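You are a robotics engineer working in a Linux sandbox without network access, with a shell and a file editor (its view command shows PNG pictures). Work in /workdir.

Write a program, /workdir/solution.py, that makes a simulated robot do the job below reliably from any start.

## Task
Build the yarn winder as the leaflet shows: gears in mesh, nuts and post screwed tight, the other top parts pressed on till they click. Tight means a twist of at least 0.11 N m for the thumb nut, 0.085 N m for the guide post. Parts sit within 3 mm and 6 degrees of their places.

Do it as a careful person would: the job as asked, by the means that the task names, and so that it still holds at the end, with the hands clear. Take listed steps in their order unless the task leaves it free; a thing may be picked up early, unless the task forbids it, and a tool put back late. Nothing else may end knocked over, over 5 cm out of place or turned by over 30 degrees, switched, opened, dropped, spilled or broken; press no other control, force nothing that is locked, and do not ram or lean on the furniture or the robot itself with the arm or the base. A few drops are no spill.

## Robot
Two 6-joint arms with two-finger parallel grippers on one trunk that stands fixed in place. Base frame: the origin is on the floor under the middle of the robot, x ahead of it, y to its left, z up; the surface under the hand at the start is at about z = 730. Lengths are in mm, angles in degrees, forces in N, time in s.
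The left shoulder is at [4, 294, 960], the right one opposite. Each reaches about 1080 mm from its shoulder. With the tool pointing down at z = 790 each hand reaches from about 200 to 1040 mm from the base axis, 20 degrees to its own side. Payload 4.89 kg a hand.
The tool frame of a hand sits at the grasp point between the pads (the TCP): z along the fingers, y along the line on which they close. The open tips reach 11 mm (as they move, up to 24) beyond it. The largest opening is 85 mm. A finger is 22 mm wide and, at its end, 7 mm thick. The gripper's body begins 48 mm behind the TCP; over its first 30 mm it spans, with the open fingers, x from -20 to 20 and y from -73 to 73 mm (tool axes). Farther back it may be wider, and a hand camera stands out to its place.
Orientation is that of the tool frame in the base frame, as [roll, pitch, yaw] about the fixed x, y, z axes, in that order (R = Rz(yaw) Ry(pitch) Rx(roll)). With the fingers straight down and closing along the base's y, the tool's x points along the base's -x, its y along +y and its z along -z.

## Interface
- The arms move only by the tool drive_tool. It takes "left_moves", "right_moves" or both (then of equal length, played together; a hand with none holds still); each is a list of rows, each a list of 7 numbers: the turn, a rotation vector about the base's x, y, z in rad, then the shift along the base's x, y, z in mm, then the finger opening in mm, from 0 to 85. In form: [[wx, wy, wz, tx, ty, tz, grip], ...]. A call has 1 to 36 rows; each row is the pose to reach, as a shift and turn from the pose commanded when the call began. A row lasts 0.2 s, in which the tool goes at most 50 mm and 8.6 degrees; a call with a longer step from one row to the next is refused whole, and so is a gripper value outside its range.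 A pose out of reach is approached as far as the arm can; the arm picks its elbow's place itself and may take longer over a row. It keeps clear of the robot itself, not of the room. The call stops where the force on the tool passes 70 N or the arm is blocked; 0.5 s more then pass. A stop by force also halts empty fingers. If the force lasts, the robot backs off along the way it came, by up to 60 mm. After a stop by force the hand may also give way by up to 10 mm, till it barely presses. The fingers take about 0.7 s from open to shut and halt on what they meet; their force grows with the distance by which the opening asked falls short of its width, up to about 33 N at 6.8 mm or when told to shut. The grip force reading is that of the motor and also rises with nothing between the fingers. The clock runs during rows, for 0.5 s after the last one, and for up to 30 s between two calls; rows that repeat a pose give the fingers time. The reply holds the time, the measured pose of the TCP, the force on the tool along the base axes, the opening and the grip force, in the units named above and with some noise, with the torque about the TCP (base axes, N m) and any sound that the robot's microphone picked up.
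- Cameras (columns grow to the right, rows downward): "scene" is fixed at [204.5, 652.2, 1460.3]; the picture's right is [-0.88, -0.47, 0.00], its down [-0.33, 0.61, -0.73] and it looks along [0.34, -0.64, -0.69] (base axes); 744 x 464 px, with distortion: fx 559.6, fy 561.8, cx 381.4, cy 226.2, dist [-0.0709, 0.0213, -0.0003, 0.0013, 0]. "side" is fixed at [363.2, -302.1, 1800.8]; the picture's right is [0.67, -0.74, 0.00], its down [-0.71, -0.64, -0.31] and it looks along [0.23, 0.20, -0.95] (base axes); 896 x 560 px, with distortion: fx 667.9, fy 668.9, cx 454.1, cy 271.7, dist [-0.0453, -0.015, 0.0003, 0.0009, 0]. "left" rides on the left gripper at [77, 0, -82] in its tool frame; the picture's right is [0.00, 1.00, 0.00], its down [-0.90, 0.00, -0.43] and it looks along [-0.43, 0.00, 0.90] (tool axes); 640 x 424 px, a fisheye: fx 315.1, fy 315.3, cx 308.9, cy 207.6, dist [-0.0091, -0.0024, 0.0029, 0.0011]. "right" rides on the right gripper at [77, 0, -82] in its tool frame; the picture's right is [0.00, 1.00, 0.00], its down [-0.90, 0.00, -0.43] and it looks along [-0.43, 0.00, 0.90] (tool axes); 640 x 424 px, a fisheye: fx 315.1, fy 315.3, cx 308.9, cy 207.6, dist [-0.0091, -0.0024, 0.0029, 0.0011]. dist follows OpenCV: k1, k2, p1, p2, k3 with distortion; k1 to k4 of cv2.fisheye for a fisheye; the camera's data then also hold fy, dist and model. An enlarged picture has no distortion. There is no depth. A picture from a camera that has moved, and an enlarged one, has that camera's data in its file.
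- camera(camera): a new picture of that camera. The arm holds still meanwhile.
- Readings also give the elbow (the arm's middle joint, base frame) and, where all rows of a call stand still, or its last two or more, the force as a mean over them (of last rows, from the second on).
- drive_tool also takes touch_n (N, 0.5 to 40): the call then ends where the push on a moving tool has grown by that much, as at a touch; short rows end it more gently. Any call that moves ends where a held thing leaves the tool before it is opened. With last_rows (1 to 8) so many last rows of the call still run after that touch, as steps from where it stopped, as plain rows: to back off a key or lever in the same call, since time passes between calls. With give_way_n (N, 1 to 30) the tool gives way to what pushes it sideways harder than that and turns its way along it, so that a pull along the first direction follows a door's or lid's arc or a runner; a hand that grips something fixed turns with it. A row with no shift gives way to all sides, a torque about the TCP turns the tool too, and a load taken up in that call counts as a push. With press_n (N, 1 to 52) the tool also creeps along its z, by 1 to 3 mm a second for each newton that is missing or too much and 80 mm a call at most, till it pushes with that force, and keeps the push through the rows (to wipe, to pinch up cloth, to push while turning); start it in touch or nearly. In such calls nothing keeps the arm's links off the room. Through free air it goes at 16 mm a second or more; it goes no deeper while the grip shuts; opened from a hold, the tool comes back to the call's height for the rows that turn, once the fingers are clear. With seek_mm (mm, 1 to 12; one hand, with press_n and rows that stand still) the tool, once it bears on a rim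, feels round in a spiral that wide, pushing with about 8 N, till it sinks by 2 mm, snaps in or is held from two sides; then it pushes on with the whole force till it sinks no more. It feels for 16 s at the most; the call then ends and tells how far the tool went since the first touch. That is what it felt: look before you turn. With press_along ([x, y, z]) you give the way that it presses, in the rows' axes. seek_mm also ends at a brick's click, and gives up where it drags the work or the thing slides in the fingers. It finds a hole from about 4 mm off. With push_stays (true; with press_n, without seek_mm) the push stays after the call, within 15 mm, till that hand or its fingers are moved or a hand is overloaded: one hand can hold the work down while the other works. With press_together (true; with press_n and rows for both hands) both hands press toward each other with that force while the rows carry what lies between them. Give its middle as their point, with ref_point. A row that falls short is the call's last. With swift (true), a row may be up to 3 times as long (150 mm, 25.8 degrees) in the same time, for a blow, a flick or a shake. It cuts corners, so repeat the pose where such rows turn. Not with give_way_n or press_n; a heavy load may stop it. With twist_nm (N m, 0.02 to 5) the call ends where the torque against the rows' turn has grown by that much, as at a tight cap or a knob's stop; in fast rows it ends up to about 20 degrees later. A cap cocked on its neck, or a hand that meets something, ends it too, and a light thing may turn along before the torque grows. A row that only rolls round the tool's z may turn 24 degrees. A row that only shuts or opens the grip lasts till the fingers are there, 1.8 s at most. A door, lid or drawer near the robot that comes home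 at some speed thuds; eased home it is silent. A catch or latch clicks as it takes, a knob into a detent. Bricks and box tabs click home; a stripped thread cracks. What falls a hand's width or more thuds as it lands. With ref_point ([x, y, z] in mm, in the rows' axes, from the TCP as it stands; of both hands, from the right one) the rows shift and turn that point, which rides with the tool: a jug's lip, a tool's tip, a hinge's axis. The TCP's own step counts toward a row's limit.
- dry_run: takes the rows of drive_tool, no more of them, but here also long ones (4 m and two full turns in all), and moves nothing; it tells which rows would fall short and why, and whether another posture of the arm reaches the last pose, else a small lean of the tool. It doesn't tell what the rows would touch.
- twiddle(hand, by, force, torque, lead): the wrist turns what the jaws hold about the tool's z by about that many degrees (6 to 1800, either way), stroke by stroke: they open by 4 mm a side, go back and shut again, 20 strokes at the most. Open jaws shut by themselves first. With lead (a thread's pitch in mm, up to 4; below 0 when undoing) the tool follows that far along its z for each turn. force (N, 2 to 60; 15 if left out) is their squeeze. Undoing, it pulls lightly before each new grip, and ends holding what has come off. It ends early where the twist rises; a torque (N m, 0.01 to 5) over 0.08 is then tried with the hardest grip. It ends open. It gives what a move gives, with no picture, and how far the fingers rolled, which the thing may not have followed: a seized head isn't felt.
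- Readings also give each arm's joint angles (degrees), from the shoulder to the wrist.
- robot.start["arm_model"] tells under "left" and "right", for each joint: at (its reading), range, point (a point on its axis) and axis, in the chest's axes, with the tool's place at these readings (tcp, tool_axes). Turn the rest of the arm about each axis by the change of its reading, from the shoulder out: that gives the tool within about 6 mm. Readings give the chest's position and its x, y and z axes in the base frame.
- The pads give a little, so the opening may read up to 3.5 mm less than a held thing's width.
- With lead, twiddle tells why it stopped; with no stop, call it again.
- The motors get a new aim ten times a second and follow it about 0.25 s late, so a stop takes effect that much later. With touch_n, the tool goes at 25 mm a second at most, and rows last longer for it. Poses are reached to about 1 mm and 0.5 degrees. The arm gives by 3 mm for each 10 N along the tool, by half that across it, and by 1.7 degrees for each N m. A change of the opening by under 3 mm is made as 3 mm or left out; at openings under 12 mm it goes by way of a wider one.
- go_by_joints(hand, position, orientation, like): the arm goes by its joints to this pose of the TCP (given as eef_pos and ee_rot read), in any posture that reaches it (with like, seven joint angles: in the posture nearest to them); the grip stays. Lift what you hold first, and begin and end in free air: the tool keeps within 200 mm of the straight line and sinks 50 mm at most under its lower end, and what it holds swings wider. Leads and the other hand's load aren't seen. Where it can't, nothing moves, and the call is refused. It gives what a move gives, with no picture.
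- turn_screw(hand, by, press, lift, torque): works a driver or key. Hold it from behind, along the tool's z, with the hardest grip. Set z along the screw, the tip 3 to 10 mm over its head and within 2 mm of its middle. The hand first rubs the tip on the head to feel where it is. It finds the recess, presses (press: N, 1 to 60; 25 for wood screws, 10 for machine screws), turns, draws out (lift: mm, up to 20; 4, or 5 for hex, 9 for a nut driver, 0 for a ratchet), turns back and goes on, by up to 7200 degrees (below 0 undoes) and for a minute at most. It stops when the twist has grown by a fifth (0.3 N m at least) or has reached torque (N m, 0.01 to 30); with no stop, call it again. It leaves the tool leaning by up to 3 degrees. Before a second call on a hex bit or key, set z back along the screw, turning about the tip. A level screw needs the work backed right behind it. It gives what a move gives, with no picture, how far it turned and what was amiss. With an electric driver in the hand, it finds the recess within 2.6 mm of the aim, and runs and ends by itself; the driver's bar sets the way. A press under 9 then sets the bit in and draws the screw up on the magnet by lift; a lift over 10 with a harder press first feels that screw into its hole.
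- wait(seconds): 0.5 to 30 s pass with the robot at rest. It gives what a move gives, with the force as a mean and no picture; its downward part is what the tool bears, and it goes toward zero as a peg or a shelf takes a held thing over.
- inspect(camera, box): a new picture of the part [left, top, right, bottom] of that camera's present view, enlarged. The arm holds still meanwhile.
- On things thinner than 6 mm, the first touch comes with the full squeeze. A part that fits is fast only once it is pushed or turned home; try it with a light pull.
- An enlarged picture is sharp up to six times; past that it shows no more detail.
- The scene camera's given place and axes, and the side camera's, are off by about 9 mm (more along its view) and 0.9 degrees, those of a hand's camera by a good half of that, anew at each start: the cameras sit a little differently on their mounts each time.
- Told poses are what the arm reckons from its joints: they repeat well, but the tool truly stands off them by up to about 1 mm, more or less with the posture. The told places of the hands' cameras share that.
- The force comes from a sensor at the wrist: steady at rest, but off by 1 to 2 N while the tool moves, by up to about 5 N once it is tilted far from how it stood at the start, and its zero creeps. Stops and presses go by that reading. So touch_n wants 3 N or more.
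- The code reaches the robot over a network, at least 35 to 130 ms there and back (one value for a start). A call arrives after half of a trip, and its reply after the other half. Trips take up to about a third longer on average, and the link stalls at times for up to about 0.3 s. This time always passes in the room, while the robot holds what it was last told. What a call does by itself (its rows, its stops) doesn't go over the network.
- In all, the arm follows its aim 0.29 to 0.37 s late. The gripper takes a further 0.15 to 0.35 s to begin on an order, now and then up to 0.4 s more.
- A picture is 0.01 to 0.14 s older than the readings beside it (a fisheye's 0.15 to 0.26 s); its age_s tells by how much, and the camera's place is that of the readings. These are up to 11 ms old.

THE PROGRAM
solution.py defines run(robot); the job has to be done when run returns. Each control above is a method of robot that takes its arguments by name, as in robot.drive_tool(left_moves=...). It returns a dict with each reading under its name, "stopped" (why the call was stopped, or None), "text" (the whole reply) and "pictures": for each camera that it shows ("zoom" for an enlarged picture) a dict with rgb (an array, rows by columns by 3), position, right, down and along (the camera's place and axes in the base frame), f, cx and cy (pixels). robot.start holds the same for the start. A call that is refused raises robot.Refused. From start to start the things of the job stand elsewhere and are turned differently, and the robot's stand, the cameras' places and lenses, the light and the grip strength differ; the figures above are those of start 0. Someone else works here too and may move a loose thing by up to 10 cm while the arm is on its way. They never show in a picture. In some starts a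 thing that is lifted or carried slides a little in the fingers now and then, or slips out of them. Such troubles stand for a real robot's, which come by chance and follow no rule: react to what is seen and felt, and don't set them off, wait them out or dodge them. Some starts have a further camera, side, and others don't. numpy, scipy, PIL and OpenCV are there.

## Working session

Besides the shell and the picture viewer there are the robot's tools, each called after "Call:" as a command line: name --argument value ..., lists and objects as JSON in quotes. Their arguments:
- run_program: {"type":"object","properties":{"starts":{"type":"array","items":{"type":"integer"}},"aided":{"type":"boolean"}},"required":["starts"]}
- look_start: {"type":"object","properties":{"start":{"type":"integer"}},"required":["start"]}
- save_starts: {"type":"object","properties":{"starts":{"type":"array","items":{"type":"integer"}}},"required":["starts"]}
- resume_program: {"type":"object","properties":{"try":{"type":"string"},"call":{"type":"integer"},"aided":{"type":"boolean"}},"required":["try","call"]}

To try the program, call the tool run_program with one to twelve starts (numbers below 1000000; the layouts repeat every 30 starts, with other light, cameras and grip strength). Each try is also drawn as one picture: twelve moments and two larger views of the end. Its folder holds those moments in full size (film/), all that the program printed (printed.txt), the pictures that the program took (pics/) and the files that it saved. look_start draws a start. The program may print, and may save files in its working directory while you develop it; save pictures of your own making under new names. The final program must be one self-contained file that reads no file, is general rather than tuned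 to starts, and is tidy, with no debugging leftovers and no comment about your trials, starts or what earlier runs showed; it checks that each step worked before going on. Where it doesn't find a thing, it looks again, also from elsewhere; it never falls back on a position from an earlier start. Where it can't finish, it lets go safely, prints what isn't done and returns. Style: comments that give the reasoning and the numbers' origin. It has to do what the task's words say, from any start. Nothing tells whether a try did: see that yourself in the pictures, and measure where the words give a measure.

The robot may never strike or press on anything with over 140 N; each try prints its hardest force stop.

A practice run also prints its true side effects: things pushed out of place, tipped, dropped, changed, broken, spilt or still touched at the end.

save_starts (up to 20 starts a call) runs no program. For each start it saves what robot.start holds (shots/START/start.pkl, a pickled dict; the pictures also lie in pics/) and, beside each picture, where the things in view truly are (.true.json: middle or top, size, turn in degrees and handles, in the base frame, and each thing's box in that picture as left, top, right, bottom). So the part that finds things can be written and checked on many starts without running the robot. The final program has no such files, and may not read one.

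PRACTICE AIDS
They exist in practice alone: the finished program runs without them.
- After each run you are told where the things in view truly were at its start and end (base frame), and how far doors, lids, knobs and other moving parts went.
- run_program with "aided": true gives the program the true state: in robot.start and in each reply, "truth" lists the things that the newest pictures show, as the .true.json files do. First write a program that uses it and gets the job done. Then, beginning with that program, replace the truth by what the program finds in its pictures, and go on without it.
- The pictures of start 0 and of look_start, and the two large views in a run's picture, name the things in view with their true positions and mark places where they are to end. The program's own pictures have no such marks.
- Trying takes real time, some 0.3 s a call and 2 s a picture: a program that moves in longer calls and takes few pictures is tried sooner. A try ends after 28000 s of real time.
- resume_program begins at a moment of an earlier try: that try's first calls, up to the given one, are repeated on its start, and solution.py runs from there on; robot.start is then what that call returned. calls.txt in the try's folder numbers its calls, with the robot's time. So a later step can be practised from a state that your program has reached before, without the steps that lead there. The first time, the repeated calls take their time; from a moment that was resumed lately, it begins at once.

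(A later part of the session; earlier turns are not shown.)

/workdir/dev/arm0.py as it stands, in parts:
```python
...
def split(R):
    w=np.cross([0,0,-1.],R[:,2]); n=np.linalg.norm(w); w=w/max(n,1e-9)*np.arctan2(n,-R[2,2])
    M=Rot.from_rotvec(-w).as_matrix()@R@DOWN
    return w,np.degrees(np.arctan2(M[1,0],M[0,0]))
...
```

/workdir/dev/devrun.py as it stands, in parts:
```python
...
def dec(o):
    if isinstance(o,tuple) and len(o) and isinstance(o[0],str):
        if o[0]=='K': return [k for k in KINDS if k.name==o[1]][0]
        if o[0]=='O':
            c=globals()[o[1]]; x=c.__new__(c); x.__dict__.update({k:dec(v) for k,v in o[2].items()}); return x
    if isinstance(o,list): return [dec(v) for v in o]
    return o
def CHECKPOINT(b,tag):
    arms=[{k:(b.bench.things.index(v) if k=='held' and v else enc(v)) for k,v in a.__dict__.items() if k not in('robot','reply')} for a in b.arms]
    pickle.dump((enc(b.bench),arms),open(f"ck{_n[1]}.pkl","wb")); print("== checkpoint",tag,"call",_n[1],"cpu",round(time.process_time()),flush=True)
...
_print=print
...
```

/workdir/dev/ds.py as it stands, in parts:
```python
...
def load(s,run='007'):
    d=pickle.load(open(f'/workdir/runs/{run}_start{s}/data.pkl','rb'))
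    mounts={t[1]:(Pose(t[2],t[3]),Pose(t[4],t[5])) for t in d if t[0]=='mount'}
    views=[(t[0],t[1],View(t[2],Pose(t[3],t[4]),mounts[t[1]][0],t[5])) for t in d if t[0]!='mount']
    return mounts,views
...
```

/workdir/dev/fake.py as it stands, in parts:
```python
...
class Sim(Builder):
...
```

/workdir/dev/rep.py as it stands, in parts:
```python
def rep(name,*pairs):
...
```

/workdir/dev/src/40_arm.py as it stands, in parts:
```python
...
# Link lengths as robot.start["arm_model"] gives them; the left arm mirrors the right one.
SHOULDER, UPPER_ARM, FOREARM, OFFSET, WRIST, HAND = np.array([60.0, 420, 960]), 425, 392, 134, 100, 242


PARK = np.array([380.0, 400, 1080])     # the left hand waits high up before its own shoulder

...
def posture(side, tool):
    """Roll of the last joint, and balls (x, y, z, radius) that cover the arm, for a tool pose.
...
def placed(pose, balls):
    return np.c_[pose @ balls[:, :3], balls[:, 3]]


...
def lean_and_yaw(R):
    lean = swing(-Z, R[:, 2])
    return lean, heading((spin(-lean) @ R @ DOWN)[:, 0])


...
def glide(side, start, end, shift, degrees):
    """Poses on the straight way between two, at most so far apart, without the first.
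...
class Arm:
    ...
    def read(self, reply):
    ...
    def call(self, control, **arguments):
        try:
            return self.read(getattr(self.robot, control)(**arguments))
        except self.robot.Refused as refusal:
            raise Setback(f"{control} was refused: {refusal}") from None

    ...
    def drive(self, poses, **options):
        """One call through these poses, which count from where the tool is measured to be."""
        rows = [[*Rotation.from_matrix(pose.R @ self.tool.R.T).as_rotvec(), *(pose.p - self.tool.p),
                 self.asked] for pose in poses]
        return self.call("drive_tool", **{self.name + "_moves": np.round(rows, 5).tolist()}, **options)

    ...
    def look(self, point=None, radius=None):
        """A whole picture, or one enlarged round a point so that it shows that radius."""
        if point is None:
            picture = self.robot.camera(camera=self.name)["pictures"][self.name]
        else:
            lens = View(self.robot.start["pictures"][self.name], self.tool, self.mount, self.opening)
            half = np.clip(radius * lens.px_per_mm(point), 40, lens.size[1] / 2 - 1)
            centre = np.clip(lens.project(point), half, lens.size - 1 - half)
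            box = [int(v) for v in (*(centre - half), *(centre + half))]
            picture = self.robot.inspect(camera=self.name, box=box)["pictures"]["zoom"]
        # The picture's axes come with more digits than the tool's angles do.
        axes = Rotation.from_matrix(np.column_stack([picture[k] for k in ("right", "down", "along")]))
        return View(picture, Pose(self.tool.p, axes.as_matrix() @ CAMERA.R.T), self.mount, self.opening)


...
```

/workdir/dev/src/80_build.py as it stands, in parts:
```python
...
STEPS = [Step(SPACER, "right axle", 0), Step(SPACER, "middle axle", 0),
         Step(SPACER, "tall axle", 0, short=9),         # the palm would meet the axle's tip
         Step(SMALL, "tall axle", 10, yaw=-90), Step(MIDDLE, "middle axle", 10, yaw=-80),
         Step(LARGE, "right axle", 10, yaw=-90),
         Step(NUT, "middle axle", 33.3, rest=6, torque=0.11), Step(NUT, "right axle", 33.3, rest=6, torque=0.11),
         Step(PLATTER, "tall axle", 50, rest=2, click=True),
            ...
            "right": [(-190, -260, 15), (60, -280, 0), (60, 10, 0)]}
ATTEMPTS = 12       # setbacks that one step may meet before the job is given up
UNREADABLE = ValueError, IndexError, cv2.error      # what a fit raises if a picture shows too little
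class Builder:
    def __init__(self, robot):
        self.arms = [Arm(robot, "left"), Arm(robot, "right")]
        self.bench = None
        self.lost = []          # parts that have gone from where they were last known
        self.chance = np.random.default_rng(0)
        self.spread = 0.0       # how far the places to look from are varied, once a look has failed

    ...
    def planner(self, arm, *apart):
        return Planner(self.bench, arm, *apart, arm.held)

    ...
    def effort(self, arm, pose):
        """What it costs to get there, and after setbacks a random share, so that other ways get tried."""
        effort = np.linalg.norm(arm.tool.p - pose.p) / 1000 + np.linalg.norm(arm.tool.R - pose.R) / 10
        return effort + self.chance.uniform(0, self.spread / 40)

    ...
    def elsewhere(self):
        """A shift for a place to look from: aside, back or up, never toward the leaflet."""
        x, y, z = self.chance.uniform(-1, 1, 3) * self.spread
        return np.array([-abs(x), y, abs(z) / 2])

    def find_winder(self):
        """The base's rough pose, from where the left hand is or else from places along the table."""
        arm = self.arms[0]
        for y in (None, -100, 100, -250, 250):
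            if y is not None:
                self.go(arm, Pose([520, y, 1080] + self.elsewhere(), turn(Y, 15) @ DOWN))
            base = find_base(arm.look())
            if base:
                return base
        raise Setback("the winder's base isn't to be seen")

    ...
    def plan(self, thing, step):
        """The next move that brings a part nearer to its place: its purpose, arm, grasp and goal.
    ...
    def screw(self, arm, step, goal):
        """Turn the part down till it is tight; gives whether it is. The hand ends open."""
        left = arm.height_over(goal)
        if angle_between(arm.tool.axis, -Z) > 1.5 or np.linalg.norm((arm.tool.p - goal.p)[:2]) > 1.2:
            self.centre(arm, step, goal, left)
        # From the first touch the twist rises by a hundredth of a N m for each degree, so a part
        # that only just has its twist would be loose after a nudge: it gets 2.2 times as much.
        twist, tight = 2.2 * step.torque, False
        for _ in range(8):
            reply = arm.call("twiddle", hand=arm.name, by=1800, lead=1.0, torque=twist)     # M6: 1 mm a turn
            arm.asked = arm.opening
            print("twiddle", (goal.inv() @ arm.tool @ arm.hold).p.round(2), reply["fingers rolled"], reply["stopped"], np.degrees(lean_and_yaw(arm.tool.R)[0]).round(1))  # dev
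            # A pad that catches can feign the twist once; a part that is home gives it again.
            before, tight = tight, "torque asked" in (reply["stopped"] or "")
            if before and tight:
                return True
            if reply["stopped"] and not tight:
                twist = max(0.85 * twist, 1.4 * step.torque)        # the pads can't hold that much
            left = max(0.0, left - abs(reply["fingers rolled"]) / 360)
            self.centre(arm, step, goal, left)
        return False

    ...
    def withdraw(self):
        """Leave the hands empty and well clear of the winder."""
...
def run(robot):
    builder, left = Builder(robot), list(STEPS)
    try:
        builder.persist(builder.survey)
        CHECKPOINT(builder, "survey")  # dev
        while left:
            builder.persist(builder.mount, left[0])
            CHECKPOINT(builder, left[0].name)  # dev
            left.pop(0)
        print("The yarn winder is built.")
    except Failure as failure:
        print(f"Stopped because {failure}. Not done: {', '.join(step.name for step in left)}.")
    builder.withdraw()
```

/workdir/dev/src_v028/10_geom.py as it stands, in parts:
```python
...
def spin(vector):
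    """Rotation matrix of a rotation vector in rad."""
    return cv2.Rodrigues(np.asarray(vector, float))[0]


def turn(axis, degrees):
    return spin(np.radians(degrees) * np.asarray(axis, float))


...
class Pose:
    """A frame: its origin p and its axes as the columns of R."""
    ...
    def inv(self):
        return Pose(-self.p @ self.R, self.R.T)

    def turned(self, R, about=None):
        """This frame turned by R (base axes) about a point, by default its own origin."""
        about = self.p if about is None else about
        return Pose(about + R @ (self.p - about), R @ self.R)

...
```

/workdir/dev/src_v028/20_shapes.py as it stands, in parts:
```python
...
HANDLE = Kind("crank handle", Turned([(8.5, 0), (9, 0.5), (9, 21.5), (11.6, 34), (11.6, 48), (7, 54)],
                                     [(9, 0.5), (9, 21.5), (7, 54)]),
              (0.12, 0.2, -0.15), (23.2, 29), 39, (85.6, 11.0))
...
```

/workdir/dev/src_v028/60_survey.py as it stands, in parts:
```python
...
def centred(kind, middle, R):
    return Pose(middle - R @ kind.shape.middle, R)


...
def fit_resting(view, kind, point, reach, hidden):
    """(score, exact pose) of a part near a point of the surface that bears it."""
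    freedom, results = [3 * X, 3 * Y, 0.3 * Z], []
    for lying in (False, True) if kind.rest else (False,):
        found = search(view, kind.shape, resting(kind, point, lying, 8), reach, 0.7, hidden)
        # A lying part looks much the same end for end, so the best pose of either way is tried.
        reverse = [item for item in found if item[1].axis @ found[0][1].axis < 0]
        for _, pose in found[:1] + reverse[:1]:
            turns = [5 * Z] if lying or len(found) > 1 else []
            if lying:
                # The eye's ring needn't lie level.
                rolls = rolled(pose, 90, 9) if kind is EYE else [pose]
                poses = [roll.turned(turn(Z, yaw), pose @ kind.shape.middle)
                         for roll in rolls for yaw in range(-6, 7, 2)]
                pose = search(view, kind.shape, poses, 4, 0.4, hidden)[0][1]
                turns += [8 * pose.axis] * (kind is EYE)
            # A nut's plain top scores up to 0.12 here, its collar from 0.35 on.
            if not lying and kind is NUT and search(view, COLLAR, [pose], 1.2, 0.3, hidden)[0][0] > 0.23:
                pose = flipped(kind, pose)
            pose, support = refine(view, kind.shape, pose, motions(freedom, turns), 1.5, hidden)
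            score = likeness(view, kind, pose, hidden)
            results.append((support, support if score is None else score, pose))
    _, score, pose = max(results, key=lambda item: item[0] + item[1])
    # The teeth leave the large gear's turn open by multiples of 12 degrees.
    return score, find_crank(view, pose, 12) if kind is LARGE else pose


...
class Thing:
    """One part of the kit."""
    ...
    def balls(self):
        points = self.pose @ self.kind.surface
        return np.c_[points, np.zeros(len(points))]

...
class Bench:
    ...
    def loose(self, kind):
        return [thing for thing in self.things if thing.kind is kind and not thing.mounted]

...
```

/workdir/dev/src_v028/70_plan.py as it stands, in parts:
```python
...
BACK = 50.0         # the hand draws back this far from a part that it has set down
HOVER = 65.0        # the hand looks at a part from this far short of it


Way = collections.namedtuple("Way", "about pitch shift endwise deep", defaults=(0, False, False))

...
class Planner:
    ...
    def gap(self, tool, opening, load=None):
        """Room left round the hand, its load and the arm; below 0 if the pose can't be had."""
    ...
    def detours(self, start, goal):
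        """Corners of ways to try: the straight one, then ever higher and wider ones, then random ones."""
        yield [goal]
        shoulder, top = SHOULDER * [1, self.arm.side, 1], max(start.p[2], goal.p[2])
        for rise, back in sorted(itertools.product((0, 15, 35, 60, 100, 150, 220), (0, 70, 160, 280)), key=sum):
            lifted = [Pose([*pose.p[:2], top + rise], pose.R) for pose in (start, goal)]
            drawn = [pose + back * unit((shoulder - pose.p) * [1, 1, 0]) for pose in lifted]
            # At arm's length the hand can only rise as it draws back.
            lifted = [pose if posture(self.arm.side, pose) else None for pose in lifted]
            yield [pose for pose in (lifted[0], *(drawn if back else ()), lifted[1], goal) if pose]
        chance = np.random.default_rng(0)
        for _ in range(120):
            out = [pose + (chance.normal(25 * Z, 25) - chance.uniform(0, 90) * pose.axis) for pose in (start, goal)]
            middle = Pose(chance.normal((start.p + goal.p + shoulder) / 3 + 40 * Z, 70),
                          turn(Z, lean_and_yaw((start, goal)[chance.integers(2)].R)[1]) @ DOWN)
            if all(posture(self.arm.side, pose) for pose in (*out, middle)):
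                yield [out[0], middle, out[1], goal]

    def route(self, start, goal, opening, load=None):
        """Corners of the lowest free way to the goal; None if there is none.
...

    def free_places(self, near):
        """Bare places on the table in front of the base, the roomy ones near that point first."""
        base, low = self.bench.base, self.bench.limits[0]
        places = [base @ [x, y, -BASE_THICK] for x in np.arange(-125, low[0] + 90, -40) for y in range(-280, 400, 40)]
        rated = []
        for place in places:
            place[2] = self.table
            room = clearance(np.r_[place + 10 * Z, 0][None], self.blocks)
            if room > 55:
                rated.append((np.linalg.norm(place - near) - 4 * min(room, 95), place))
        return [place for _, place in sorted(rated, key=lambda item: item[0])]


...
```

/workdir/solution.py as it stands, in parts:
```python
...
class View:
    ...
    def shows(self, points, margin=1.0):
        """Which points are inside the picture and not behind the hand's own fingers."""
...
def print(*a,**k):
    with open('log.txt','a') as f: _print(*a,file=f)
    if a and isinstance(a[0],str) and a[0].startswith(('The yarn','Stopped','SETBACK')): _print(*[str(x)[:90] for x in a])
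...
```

```bash
cd /workdir; grep -n -m1 -B10 -A42 "no free way" runs/035_start72/log.txt | grep -v "   same" | cut -c1-170; head -5 runs/035_start65/log.txt | cut -c1-150; cat dev/ckview.py
```

```text
322-seen winding cone on the tall axle [ 0.14 -0.27  1.84] 0.0 0.67 T:[-0.5 -2.2 -0.8] tilt 0/0 yaw -54.0/120
323-== checkpoint winding cone on the tall axle call 510 cpu 75
324-crank -89.3 [  0.4 -89.1  20. ] T:[ 0.4 -0.5  1.5] tilt 0/0 yaw -89.0/-89
325-locate crank handle left [809.3  58.7 740.9] 0.59 T:[-0.3 -1.7  0.1] tilt 86/86 yaw 118.0/-62
326-plan stand right (180, 58, 0, False, False) 28 [555.  -6. 728.]
327-locate crank handle right [809.1  56.9 739.4] 0.59 T:[-0.1  0.1  1.6] tilt 86/86 yaw 118.0/-62
328-grip 22.8 23.2 25.6 [-0.5  0.1 -0.5] [2.3, 1.7, -0.2]
331-hold crank handle 0.57 [ 1.37  0.1  -0.74] [-0. -0.  0.] 22.8 T:[-0.1  0.8  1.7] tilt 86/86 yaw 97.0/-62 dbg 60
332:SETBACK there is no free way for the hand
335-hold crank handle 0.55 [-0.06  0.04  0.05] [-0. -0.  0.] 22.8 T:[-0.1  0.7  1.7] tilt 86/86 yaw 97.0/-62 dbg 61
338-hold crank handle 0.57 [-0.07  0.05  0.09] [ 0.  0. -0.] 22.8 T:[-0.6  0.4  1.6] tilt 86/86 yaw 97.0/-62 dbg 62
339-set down [ 0.  -0.  -0.1] True [2.5, 1.2, 0.3]
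340-crank -89.4 [  0.3 -89.1  20. ] T:[ 0.3 -0.3  1.5] tilt 0/0 yaw -89.0/-89
341-locate crank handle left [813.3  62.5 740.9] 0.57 T:[-0.3 -1.5  0.1] tilt 86/86 yaw 39.0/-60
342-plan stand right (180, 58, 0, False, False) 37 [555.  -6. 728.]
343-locate crank handle right [812.4  61.  739.4] 0.6 T:[0.6 0.  1.6] tilt 86/86 yaw 39.0/-60
344-grip 22.8 23.2 25.8 [ 0.1  0.1 -0.2] [2.2, 1.6, 0.0]
347-hold crank handle 0.62 [ 1.39  0.11 -0.68] [-0.  -0.1 -0. ] 22.8 T:[-0.3  0.7  1.6] tilt 86/86 yaw 39.0/-59 dbg 64
348-SETBACK there is no free way for the hand
351-hold crank handle 0.65 [-0.1   0.07  0.06] [-0.  -0.1 -0. ] 22.8 T:[-0.2  0.6  1.7] tilt 86/86 yaw 39.0/-59 dbg 65
354-hold crank handle 0.56 [-2.17  0.06  3.11] [ 0.   2.3 -0. ] 22.8 T:[ 1.2 -2.8  3.2] tilt 83/83 yaw 44.0/-60 dbg 66
355-set down [ 0.1 -0.1 -1.6] True [2.3, 1.8, 1.0]
356-crank -89.4 [  0.3 -89.1  20. ] T:[ 0.7 -0.7  1.5] tilt 0/0 yaw -89.0/-89
357-locate crank handle left [814.2  60.5 740.9] 0.59 T:[-0.2 -1.5  0.1] tilt 86/86 yaw 38.0/-60
358-plan stand right (180, 58, 0, False, False) 37 [555.  -6. 728.]
359-locate crank handle right [813.8  59.1 739.4] 0.6 T:[ 0.2 -0.1  1.6] tilt 86/86 yaw 38.0/-60
360-grip 22.8 23.2 26.3 [-0.2  0.5  0.3] [2.0, 0.8, 0.1]
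363-hold crank handle 0.62 [ 1.47  0.19 -0.61] [-0.  -0.1  0. ] 22.8 T:[-0.5  0.7  1.2] tilt 86/85 yaw 39.0/-56 dbg 68
364-SETBACK there is no free way for the hand
367-hold crank handle 0.63 [-0.02  0.1   0.07] [-0. -0.  0.] 22.8 T:[-0.5  0.7  1.3] tilt 86/85 yaw 39.0/-56 dbg 69
370-hold crank handle 0.62 [-0.06  0.09  0.06] [-0. -0.  0.] 22.8 T:[0.6 1.2 2. ] tilt 86/86 yaw 38.0/-60 dbg 70
371-set down [ 0.6  0.1 -0.4] True [2.0, 1.4, 1.5]
372-crank -89.4 [  0.3 -89.1  20. ] T:[ 0.2 -0.6  1.5] tilt 0/0 yaw -89.0/-89
373-locate crank handle right [812.7  61.8 739.4] 0.59 T:[ 0.3 -0.8  1.6] tilt 86/86 yaw 38.0/-60
374-plan stand right (180, 58, 0, False, False) 37 [555.  -6. 728.]
cal left [-25.6  23.4  -3.6] [ 718.3 -209.   753.7] 7.18 0.15 5
SETBACK the left camera's pictures of the base don't agree
cal left [  3.1   1.1 -10. ] [719.9 -97.  750.1] 0.02 0.27 24
cal right [ 3.  -1.1 -3.2] [719.3 -97.  748.1] 0.04 0.22 25
stock [526.0, 396.0] [] [('thumb nut', [594.0, 356.0, 737.0], True), ('thumb nut', [847.0, 51.0, 737.0], True), ('thumb nut', [469.0, 129.0, 737.0], T
import sys
__name__='x'
exec(open('/workdir/dev/ds.py').read())
exec(open('/workdir/dev/devrun.py').read().split('def CHECKPOINT')[0])
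bench,arms=pickle.load(open(f'/workdir/runs/{sys.argv[1]}/ck{sys.argv[2]}.pkl','rb')); b=dec(bench)
im=plan_view(b,0.6); cv2.imwrite('/tmp/o.png',im[...,::-1])
print(b.row,b.limits,[ (r[:3].round().tolist(),(2*r[12:15]).round().tolist()) for r in b.strangers if np.linalg.norm(r[:2]-b.base.p[:2])<480])
```

```bash
cd /workdir; grep -n "^plan\|SETBACK\|^grip" runs/035_start72/log.txt | tail -32 | cut -c1-120; python3 dev/ckview.py 035_start72 510; ls runs/035_start65/pics | head -8
```

```text
307:plan mount left (345, 0, 0, False, False) 53 [720.  15. 804.]
309:grip 38.4 39.2 24.5 [-0.4 -0.1 -0.1] [-0.3, 0.2, 0.4]
326:plan stand right (180, 58, 0, False, False) 28 [555.  -6. 728.]
328:grip 22.8 23.2 25.6 [-0.5  0.1 -0.5] [2.3, 1.7, -0.2]
332:SETBACK there is no free way for the hand
342:plan stand right (180, 58, 0, False, False) 37 [555.  -6. 728.]
344:grip 22.8 23.2 25.8 [ 0.1  0.1 -0.2] [2.2, 1.6, 0.0]
348:SETBACK there is no free way for the hand
358:plan stand right (180, 58, 0, False, False) 37 [555.  -6. 728.]
360:grip 22.8 23.2 26.3 [-0.2  0.5  0.3] [2.0, 0.8, 0.1]
364:SETBACK there is no free way for the hand
374:plan stand right (180, 58, 0, False, False) 37 [555.  -6. 728.]
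376:grip 22.8 23.2 25.3 [-0.1 -0.2 -0.1] [1.7, 1.5, -0.2]
380:SETBACK there is no free way for the hand
390:plan stand right (180, 58, 0, False, False) 37 [555.  -6. 728.]
392:grip 22.4 23.2 26.3 [ 0.1  0.5 -0.8] [1.7, 1.6, 0.4]
396:SETBACK there is no free way for the hand
406:plan stand right (180, 58, 0, False, False) 31 [555.  -6. 728.]
408:grip 22.8 23.2 24.3 [ 0.4 -0.6 -0.6] [1.7, 0.9, -0.1]
412:SETBACK there is no free way for the hand
422:plan stand right (180, 58, 0, False, False) 31 [555.  -6. 728.]
424:grip 22.8 23.2 26.5 [ 0.2 -0.4  0. ] [1.6, 1.4, 0.0]
428:SETBACK there is no free way for the hand
438:plan stand right (180, 58, 0, False, False) 28 [555.  -6. 728.]
440:grip 22.8 23.2 26.6 [ 0.6  0.2 -0.1] [1.4, 1.3, -0.1]
444:SETBACK there is no free way for the hand
454:plan shift right (0, -50, np.float64(-10.0), False, False) 37 [535.  12. 737.]
456:grip 22.8 23.2 25.7 [-0.4 -0.3 -0.2] [2.8, 2.0, 0.2]
465:plan stand right (180, 58, 0, False, False) 37 [555. -46. 728.]
467:grip 22.8 23.2 24.1 [-0.4  0.3  0.1] [0.9, 0.9, 0.6]
476:plan mount right (30, 0, 0, False, False) 37 [ 720. -135.  768.]
478:grip 22.8 23.2 26.2 [0.4 0.1 0.3] [0.4, 0.0, -0.9]
196.32303371528485 (array([-396., -528.]), array([ 399.32303372, 2000.        ])) []
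000_left.json
000_left.png
000_right.json
000_right.png
000_scene.json
000_scene.png
000_side.json
000_side.png
```

View /tmp/o.png

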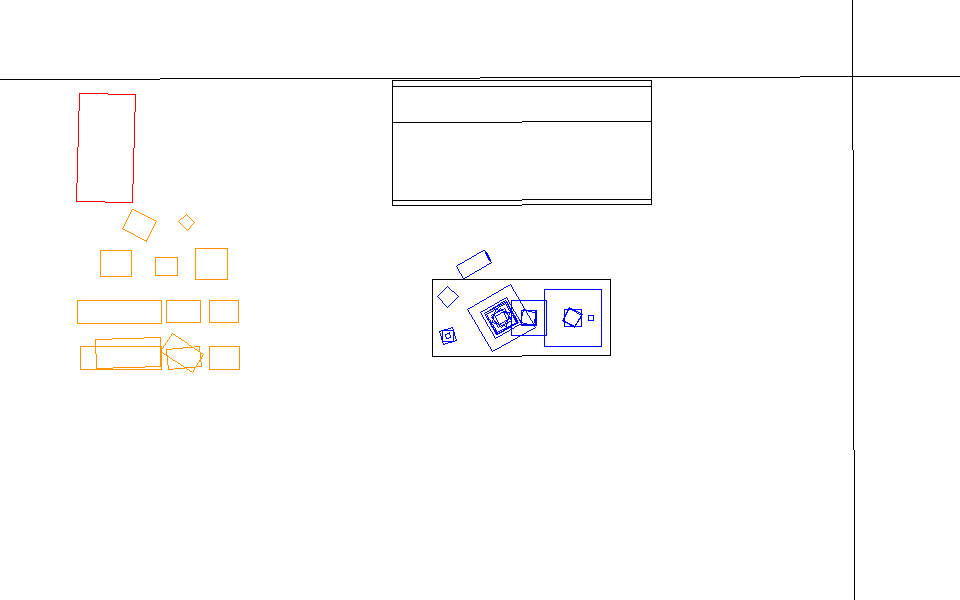

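```bash
cd /workdir; cat dev/fake.py | head -80; cat dev/lib.py | head -30
```

```text
exec(open('/workdir/dev/ds.py').read())
import time,collections
def DEBUG(*a): pass
def CHECKPOINT(*a): pass
def TRUTH(*a): return ''
_print=print
LOG=[]
def print(*a): LOG.append(' '.join(map(str,a)))
class FakeArm(Arm):
    def __init__(s,name):
        s.name,s.side=name,1 if name=='left' else -1
        s.mount=CAMERA; s.park=Pose([380,400*s.side,1080],DOWN); s.asked=s.opening=85.; s.held=s.hold=None; s.tool=s.park
        s.reply=collections.defaultdict(lambda:None); s.calls=0; s.sounds=['snap']; s.path=0
    def drive(s,poses,**o):
        s.calls+=1; s.tool=poses[-1]
        if not s.held: s.opening=s.asked
        return s.reply
    def jaws(s,o):
        s.asked=o; s.opening=o; s.calls+=1
    def shut_on(s,w): s.asked=w-9; s.opening=s.width=w; s.calls+=1; return True
class Sim(Builder):
    def __init__(s,bench):
        s.arms=[FakeArm('left'),FakeArm('right')]; s.bench=bench; s.lost=[]; s.spread=0; s.chance=np.random.default_rng(0)
        for a in s.arms: a.base=bench.base
    def locate(s,arm,thing): pass
    def check_hold(s,arm,*a): return True
    def screw(s,*a): return True
    def press(s,arm,f): return not (arm.held and arm.held.kind is SPOOL and not arm.held.tried)
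    def push(s,*a): return False
    def seen_height(s,*a): return 0
    def follow_crank(s,step): return step
    def lose(s,thing,why): raise Setback(why)
def layout(s,seed=0):
    """truth layout s; seed>0 re-turns parts and permutes stand offset"""
    rng=np.random.default_rng(seed*100+s)
    T=truth(s); kit=[t for t in T if t['name'] in NAMES]
    bob=min([t['centre'] for t in T if 'bobbin' in t['name']],key=lambda c:c[0]+c[1],default=None)
    base=BASES[s] if s in BASES else np.array([bob[0]+65,bob[1]-513])
    base=Pose([*base,750])
    lf=[t for t in T if t['name']=='yarn winder leaflet']
    if s in LEAF: leaflet=LEAF[s]
    elif lf: leaflet=Pose([lf[0]['centre'][0]-96.5,lf[0]['centre'][1],730],turn(Z,lf[0]['yaw']+90))
    else:
        rel=np.array([t['centre'] for t in kit])[:,:2]-base.p[:2]
        opts=[(x,y) for y in (50,20,80,0,104) for x in (190,202,230,300) if not ((rel[:,0]>x-35)&(abs(rel[:,1]-y)<245)).any()]
        leaflet=base@Pose([*min(opts,key=lambda o:o[0]),-20])
    b=Bench(base,leaflet,528,396)
    for t in kit:
        k=NAMES[t['name']]; yaw=t['yaw'] if not seed else rng.uniform(-180,180)
        if t['tilt']>45: R=turn(Z,yaw)@turn(Y,k.rest[0]); p=np.r_[t['centre'][:2],730+k.rest[1]]
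        else: R=turn(Z,yaw); p=np.r_[t['centre'][:2],730+k.height/2]
        th=Thing(k,Pose(p-R@k.shape.middle,R))
        for _ in range(300):
            if clearance(th.balls(),b.obstacles())>0.5: break
            th.pose=th.pose.turned(turn(Z,rng.uniform(0,360)),p)
        b.things.append(th)
    for t in T:
        if t['name'] not in NAMES and t['name']!='yarn winder leaflet':
            c=t['centre']; b.strangers.append(block(Pose([c[0],c[1],738],turn(Z,t['yaw'])),[-t['size'][0]/2,-t['size'][1]/2,-8],[t['size'][0]/2,t['size'][1]/2,max(35,t['size'][2])]))
    return b
import os
if not os.path.exists('/workdir/dev/bases.pkl'):
    B,L={},{}
    for s in range(12):
        m,vs=load(s); B[s]=m['left'][1].p[:2]; l=find_leaflet([v for t,a,v in vs if t=='survey'][-1],m['left'][1]); L[s]=(l.p,l.R)
    pickle.dump((B,L),open('/workdir/dev/bases.pkl','wb'))
BASES,LEAF=pickle.load(open('/workdir/dev/bases.pkl','rb')); LEAF={s:Pose(*v) for s,v in LEAF.items()}
def play(s,seed=0,verbose=False):
    b=Sim(layout(s,seed)); LOG.clear(); t=time.process_time(); fails=[]
    for step in STEPS:
        if not any(t.kind is step.kind and not t.mounted for t in b.bench.things): fails.append('absent '+step.name); continue
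        try:
            try: b.mount(step)
            except Setback as e:
                if 'take hold' not in str(e): raise
                b.free_hands(); b.mount(step)
        except Setback as e:
            th=[t for t in b.bench.things if t.kind is step.kind and not t.mounted]; th=min(th,key=lambda t:np.linalg.norm(t.middle-b.bench.base.p))
            fails.append(f"{step.name}: {e} rel {(th.middle-b.bench.base.p)[:2].round()} abs {th.middle[:2].round()} dir {heading(th.pose.axis):.0f}")
            th.pose=step.poses(b.bench.base)[0]; th.mounted=True
import glob,pickle,sys,json
for _f in sorted(glob.glob('/workdir/dev/src/[0-8]*.py')): exec(compile(open(_f).read(),_f,'exec'))
def tool_of(pic,p):
    u,s,v=np.linalg.svd(np.stack([pic['right'],pic['down'],pic['along']],1))
    return Pose(p,u@v@CAMERA.R.T)
def draw(view,shape,pose,im=None,col=(255,0,255),hidden=()):
    im=view.pic['rgb'].copy() if im is None else im
    for u,v in view.contour(shape,pose,hidden)[1]: cv2.circle(im,(int(round(u*8)),int(round(v*8))),6,col,-1,cv2.LINE_AA,3)
    return im
def sheet(ims,f,w=4,sz=None):
    if sz: ims=[cv2.resize(i,sz,interpolation=cv2.INTER_AREA) for i in ims]
    while len(ims)%w: ims.append(ims[0]*0)
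    cv2.imwrite(f,np.vstack([np.hstack(ims[i:i+w]) for i in range(0,len(ims),w)])[...,::-1])
def dbg(run,n):
    f=glob.glob(f'/workdir/runs/{run}/dbg{n:03d}*.pkl')[0]
    pic,tp,tR,cp,cR,op,p,R=pickle.load(open(f,'rb'))
    tool=Pose(tp,tR); return View(pic,tool,tool.inv()@Pose(cp,cR),op),Pose(p,R)
```

```bash
cd /workdir; sed -n 80,120p dev/fake.py; cat > dev/t72.py <<'EOF'
import sys
src=open('/workdir/dev/fake.py').read().split("def play")[0]
__name__='x'
exec(src)
exec(open('/workdir/dev/devrun.py').read().split('def CHECKPOINT')[0].split("def enc")[1].join(["def enc",""]))
bench,arms=pickle.load(open('/workdir/runs/035_start72/ck510.pkl','rb')); bench=dec(bench)
b=Sim(bench)
for a,d in zip(b.arms,arms): a.base=dec(d['base'])
th=bench.loose(HANDLE)[0]
th.pose=centred(HANDLE,np.array([812.4,61,739.4]),turn(Z,121)@turn(Y,85.6))
purpose,arm,grasp,goal=b.plan(th,STEPS[-1]); _print(purpose,arm.name,grasp.way,grasp.opening,goal.p,grasp.tool.p,grasp.tool.axis)
arm.held,arm.hold=th,grasp.hold
pl=b.planner(arm); load=placed(arm.hold, Thing(HANDLE, Pose([0, 0, 0])).balls())
start=grasp.tool+14*Z; end=(goal+20*Z)@arm.hold.inv()
_print('gaps',pl.gap(grasp.tool,23,load),pl.gap(start,23,load),pl.gap(end,23,load), posture(-1,start)[0],posture(-1,end)[0],lean_and_yaw(start.R),lean_and_yaw(end.R))
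for d in (10,20,40,60,100,150,200): _print(d,round(pl.gap(start+d*Z,23,load),1),round(pl.gap(start+-d*start.axis,23,load),1),round(pl.gap(end+d*Z,23,load),1))
t=time.process_time(); _print(pl.route(start,end,23,load), time.process_time()-t)
EOF
python3 dev/t72.py
```

```text
            th.pose=step.poses(b.bench.base)[0]; th.mounted=True
            for a in b.arms: a.held=None; a.tool=a.park
    shifts=sum('plan shift' in l for l in LOG)
    _print(s,seed,'calls',sum(a.calls for a in b.arms),'shifts',shifts,'cpu',round(time.process_time()-t),fails,flush=True)
    if verbose: _print('\n'.join(LOG))
    return b
if __name__=='__main__':
    for seed in eval(sys.argv[2]):
        for s in eval(sys.argv[1]): play(s,seed,len(sys.argv)>3)
shift left Way(about=0, pitch=-76, shift=-5, endwise=True, deep=False) 68.0 [560.506178   -32.00368738 738.92806576] [821.17132516  64.73133643 756.5443632 ] [-0.24570705 -0.06079133 -0.96743602]Traceback (most recent call last):
  File "/workdir/dev/t72.py", line 15, in <module>
    _print('gaps',pl.gap(grasp.tool,23,load),pl.gap(start,23,load),pl.gap(end,23,load), posture(-1,start)[0],posture(-1,end)[0],lean_and_yaw(start.R),lean_and_yaw(end.R))
                                                                                        ~~~~~~~~~~~~~~~~~^^^
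TypeError: 'NoneType' object is not subscriptable
```

```bash
cd /workdir; sed -i 's/turn(Z,121)/turn(Z,-60)/' dev/t72.py; python3 dev/t72.py
```

```text
stand right Way(about=180, pitch=58, shift=0, endwise=False, deep=False) 37.2 [555.36951888  -5.57786709 728.45264575] [822.47980473  43.54126608 755.99617248] [-0.23164802  0.40122614 -0.88620358]
gaps 4.732920677466524 4.916000692525747 57.35474739925779 106.24195739149195 23.62376684242003 (array([ 0.41717385,  0.24085544, -0.        ]), 120.00000000000001) (array([-0.99691199,  0.17578248,  0.        ]), 80.0)
10 8.6 9.8 58.8
20 15.4 16.6 58.9
40 31.4 33.2 59.6
60 38.7 46.9 65.0
100 42.7 64.4 82.9
150 60.1 -inf -inf
200 -inf -inf -inf
None 1.7472009299999998
```

```bash
cd /workdir; python3 - <<'EOF'
exec(open('dev/rep.py').read())
rep('70_plan.py',
'''HOVER = 65.0        # the hand looks at a part from this far short of it


Way''','''HOVER = 65.0        # the hand looks at a part from this far short of it
CHANCE = np.random.default_rng(0)

Way''',
'''"""Corners of ways to try: the straight one, then ever higher and wider ones, then random ones."""''',
'''"""Corners of the plain ways: the straight one, then ever higher and wider ones."""''',
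('        chance = np.random.default_rng(0)\n        for _ in range(120):','    def free_places'),
'''
    def explore(self, start, goal, free):
        """Corners of a way out of a nook, or None: trees of random steps grow from both ends till they meet."""
        def nearest(tree, pose):
            return min(tree, key=lambda way: np.linalg.norm(way[-1].p - pose.p) + 80 * np.linalg.norm(way[-1].R - pose.R))

        straight, trees = glide(self.arm.side, start, goal, 20, 10), ([[start]], [[goal]])
        for own, other in [trees, trees[::-1]] * 250:
            aim = straight[CHANCE.integers(len(straight))]
            aim = aim.turned(spin(CHANCE.normal(0, 0.25, 3))) + CHANCE.normal(80 * Z, 110)
            way = nearest(own, aim)
            way = way + glide(self.arm.side, way[-1], aim, 50, 20)[:1]
            if free(way[-2:]):
                own.append(way)
                rest = nearest(other, way[-1])
                if free([way[-1], rest[-1]]):
                    return (way + rest[::-1] if own is trees[0] else rest + way[::-1])[1:]
        return None

    def route(self, start, goal, opening, load=None):
        """Corners of the lowest free way to the goal; None if there is none.

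        A low way keeps a part's fall short if it slips."""
        def free(corners):
            poses = [pose for a, b in zip(corners, corners[1:]) for pose in glide(self.arm.side, a, b, 12, 6)]
            poses = [pose for first in range(7) for pose in poses[first::7]]        # a coarse pass first
            return all(self.gap(pose, opening, load) >= min(
                room, *(gap + growth * np.linalg.norm(pose.p - p) for gap, p in ends)) for pose in poses)

        # 12 mm of room allow for cut corners; near the ends there needn't be more than they have.
        ends = [(max(self.gap(pose, opening, load), -3) - 1, pose.p) for pose in (start, goal)]
        for room, growth in ((12, 0.15), (8, 0.05), (4, 0.02)):
            plain = (corners for corners in self.detours(start, goal) if free([start] + corners))
            corners = next(plain, None) or self.explore(start, goal, free)
            if corners:
                return corners
        return None

''')
rep('80_build.py',"        self.chance = np.random.default_rng(0)\n","",
"effort + self.chance.uniform","effort + CHANCE.uniform","x, y, z = self.chance.uniform","x, y, z = CHANCE.uniform")
EOF
grep -n "chance" dev/src/*.py | head; cat >> dev/t72.py <<'EOF'
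for i in range(12):
    t=time.process_time(); r=pl.route(start,end,23,load); _print(len(r) if r else None, round(time.process_time()-t,2), r and round(max(p.p[2] for p in r)), r and round(sum(np.linalg.norm(a.p-b.p) for a,b in zip([start]+r,r))), r and round(min(pl.gap(p,23,load) for a,c in zip(r,r[1:]) for p in glide(-1,a,c,5,3)),1))
EOF
python3 dev/t72.py | tail -12
```

```text
16 0.77 900 758 12.7
13 0.71 923 633 13.6
15 1.3 882 576 12.6
15 0.85 946 650 12.9
16 0.71 930 752 15.7
15 0.93 966 630 11.9
15 0.73 912 645 12.4
16 1.06 964 745 13.1
16 0.93 915 657 12.8
13 1.08 948 571 13.0
15 0.76 938 644 13.9
17 0.94 936 700 14.3
```

```bash
cd /workdir; (timeout 560 python3 dev/fake.py "range(20)" "[0,1,2]" > /tmp/f1.txt 2>&1 &) ; timeout 560 python3 dev/fake.py "range(20)" "[3,4,5]" > /tmp/f2.txt 2>&1; sleep 5; cat /tmp/f1.txt /tmp/f2.txt | grep -c "\[\]$"; cat /tmp/f1.txt /tmp/f2.txt | grep -v "\[\]$" | cut -c1-250; cat /tmp/f1.txt /tmp/f2.txt | awk '{print $8}' | sort -n | tail -3; ls runs/035_start65/pics | sed -n 9,12p
```

```text
82
16
16
17
001_left.json
001_left.png
004_zoom.json
004_zoom.png
```

View /workdir/runs/035_start65/pics/001_left.png

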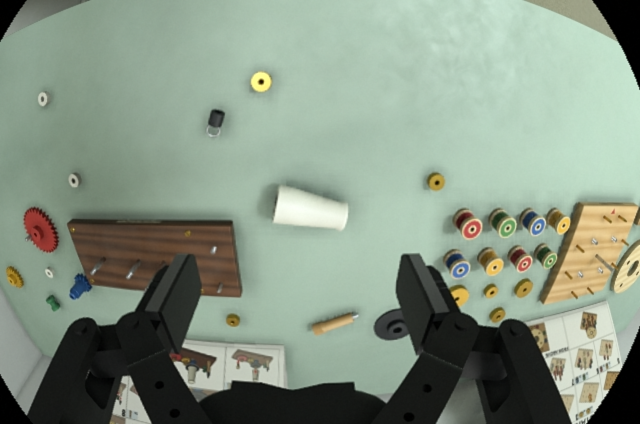

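```bash
cd /workdir; cat > dev/src/00_doc.py <<'EOF'
"""Builds the yarn winder as its leaflet shows.

1. Survey. Each hand's camera is calibrated on the four screws of the winder's base, which also
   gives the base's pose as that arm reckons it. Pictures from above then yield the table's edges,
   the leaflet's stand, the kit's parts and whatever else is in the way.
2. The leaflet's steps, in its order. A part is measured from close by, stood up on the table if it
   lies, gripped from above, measured again in the fingers and lowered onto its pin. It is then
   screwed till the wrist feels the twist, or pressed till it clicks, and a picture shows that it
   is down.
3. Setbacks. A part that has slipped or been moved is looked for again: nearby, all over the table
   and on the winder. If a step keeps failing, the hands let go and what isn't done is printed.

Only the shapes of the kit and of the robot are built in; every place comes from the pictures.
"""
EOF
python3 - <<'EOF'
exec(open('dev/rep.py').read())
rep('80_build.py',
'''        for y in (None, -100, 100, -250, 250):
            if y is not None:''','''        for y in (None, -100, 100, -250, 250)[self.spread > 0:]:
            if y is not None:''',
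'''        print(f"Stopped because {failure}. Not done: {', '.join(step.name for step in left)}.")
    builder.withdraw()''','''        print(f"Stopped because {failure}. Not done: {', '.join(step.name for step in left)}.")
    finally:
        builder.withdraw()''',
'reply = arm.call("twiddle", hand=arm.name, by=1800, lead=1.0, torque=twist)     # M6: 1 mm a turn',
'reply = arm.read(arm.call("twiddle", hand=arm.name, by=1800, lead=PITCH, torque=twist))',
'left - abs(reply["fingers rolled"]) / 360)','left - PITCH * abs(reply["fingers rolled"]) / 360)',
'ATTEMPTS = 12 ','PITCH = 1.0         # of the M6 threads\nATTEMPTS = 12 ')
rep('40_arm.py',
'return self.read(getattr(self.robot, control)(**arguments))','return getattr(self.robot, control)(**arguments)',
'return self.call("drive_tool", **{self.name + "_moves": np.round(rows, 5).tolist()}, **options)',
'return self.read(self.call("drive_tool", **{self.name + "_moves": np.round(rows, 5).tolist()}, **options))',
'self.robot.camera(camera=self.name)','self.call("camera", camera=self.name)',
'self.robot.inspect(camera=self.name, box=box)','self.call("inspect", camera=self.name, box=box)',
'''OFFSET, WRIST, HAND = np.array([60.0, 420, 960]), 425, 392, 134, 100, 242


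PARK''','''OFFSET, WRIST, HAND = np.array([60.0, 420, 960]), 425, 392, 134, 100, 242
PARK''')
rep('60_survey.py',"# A nut's plain top scores up to 0.12 here, its collar from 0.35 on.",
"# A collar shows as an edge along over a third of its rim, a nut's plain top along a tenth.")
EOF
cat > dev/final.sh <<'EOF'
#!/bin/bash
# final build: no dev hooks, dev lines stripped
cd /workdir; cat dev/src/[0-8]*.py | grep -v '# dev$' > solution.py; python3 -m py_compile solution.py
EOF
chmod +x dev/final.sh; dev/final.sh; wc -l solution.py; awk 'length>120{print FILENAME":"FNR": "length}' solution.py; python3 -m pyflakes solution.py 2>&1 | head; python3 -m pycodestyle --max-line-length=120 solution.py 2>&1 | head; grep -n "DEBUG\|TRUTH\|CHECKPOINT\|HOLD(\|PERCHED\|print(\|open(\|truth" solution.py
```

```text
2035 solution.py
solution.py:1346: 122
solution.py:1713: 123
solution.py:1735: 125
python3.13: No module named pyflakes
python3.13: No module named pycodestyle
2031:        print("The yarn winder is built.")
2033:        print(f"Stopped because {failure}. Not done: {', '.join(step.name for step in left)}.")
```

```bash
cd /workdir; sed -n '1346p;1713p;1735p' solution.py; python3 - <<'EOF'
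import ast,collections,re
src=open('/workdir/solution.py').read(); t=ast.parse(src)
loads=collections.Counter(); stores=collections.Counter()
for n in ast.walk(t):
    if isinstance(n,ast.Name): (loads if isinstance(n.ctx,ast.Load) else stores)[n.id]+=1
    elif isinstance(n,ast.Attribute): (loads if isinstance(n.ctx,ast.Load) else stores)[n.attr]+=1
    elif isinstance(n,(ast.FunctionDef,ast.ClassDef)): stores[n.name]+=1
    elif isinstance(n,ast.alias): stores[n.name.split('.')[0] if not n.asname else n.asname]+=1
print('never read:',[k for k in stores if not loads[k]])
for f in ast.walk(t):
    if isinstance(f,ast.FunctionDef):
        used={n.id for n in ast.walk(f) if isinstance(n,ast.Name) and isinstance(n.ctx,ast.Load)}
        st={n.id for n in ast.walk(f) if isinstance(n,ast.Name) and isinstance(n.ctx,ast.Store)}|{a.arg for a in f.args.args}
        un=st-used-{'_','self'}
        if un: print(f.name,f.lineno,un)
glob={n.name for n in t.body if isinstance(n,(ast.FunctionDef,ast.ClassDef))}
for f in ast.walk(t):
    if isinstance(f,ast.FunctionDef):
        st={n.id for n in ast.walk(f) if isinstance(n,ast.Name) and isinstance(n.ctx,ast.Store)}|{a.arg for a in f.args.args}
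        if st&glob: print('shadows',f.name,f.lineno,st&glob)
EOF
```

```text
            return min(tree, key=lambda way: np.linalg.norm(way[-1].p - pose.p) + 80 * np.linalg.norm(way[-1].R - pose.R))
            purpose, plan = "shift", self.plan_move(thing, "shift", lambda pose: thing.perched or from_there(direct)(pose))
                if np.linalg.norm(grasp.tool.p - planned.tool.p) < 8 and np.linalg.norm(grasp.tool.R - planned.tool.R) < 0.3:
never read: ['__matmul__', '__add__', '_']
contour 231 {'eye'}
shadows search 410 {'moved'}
shadows table_edge 822 {'run'}
shadows __init__ 1230 {'upright'}
```

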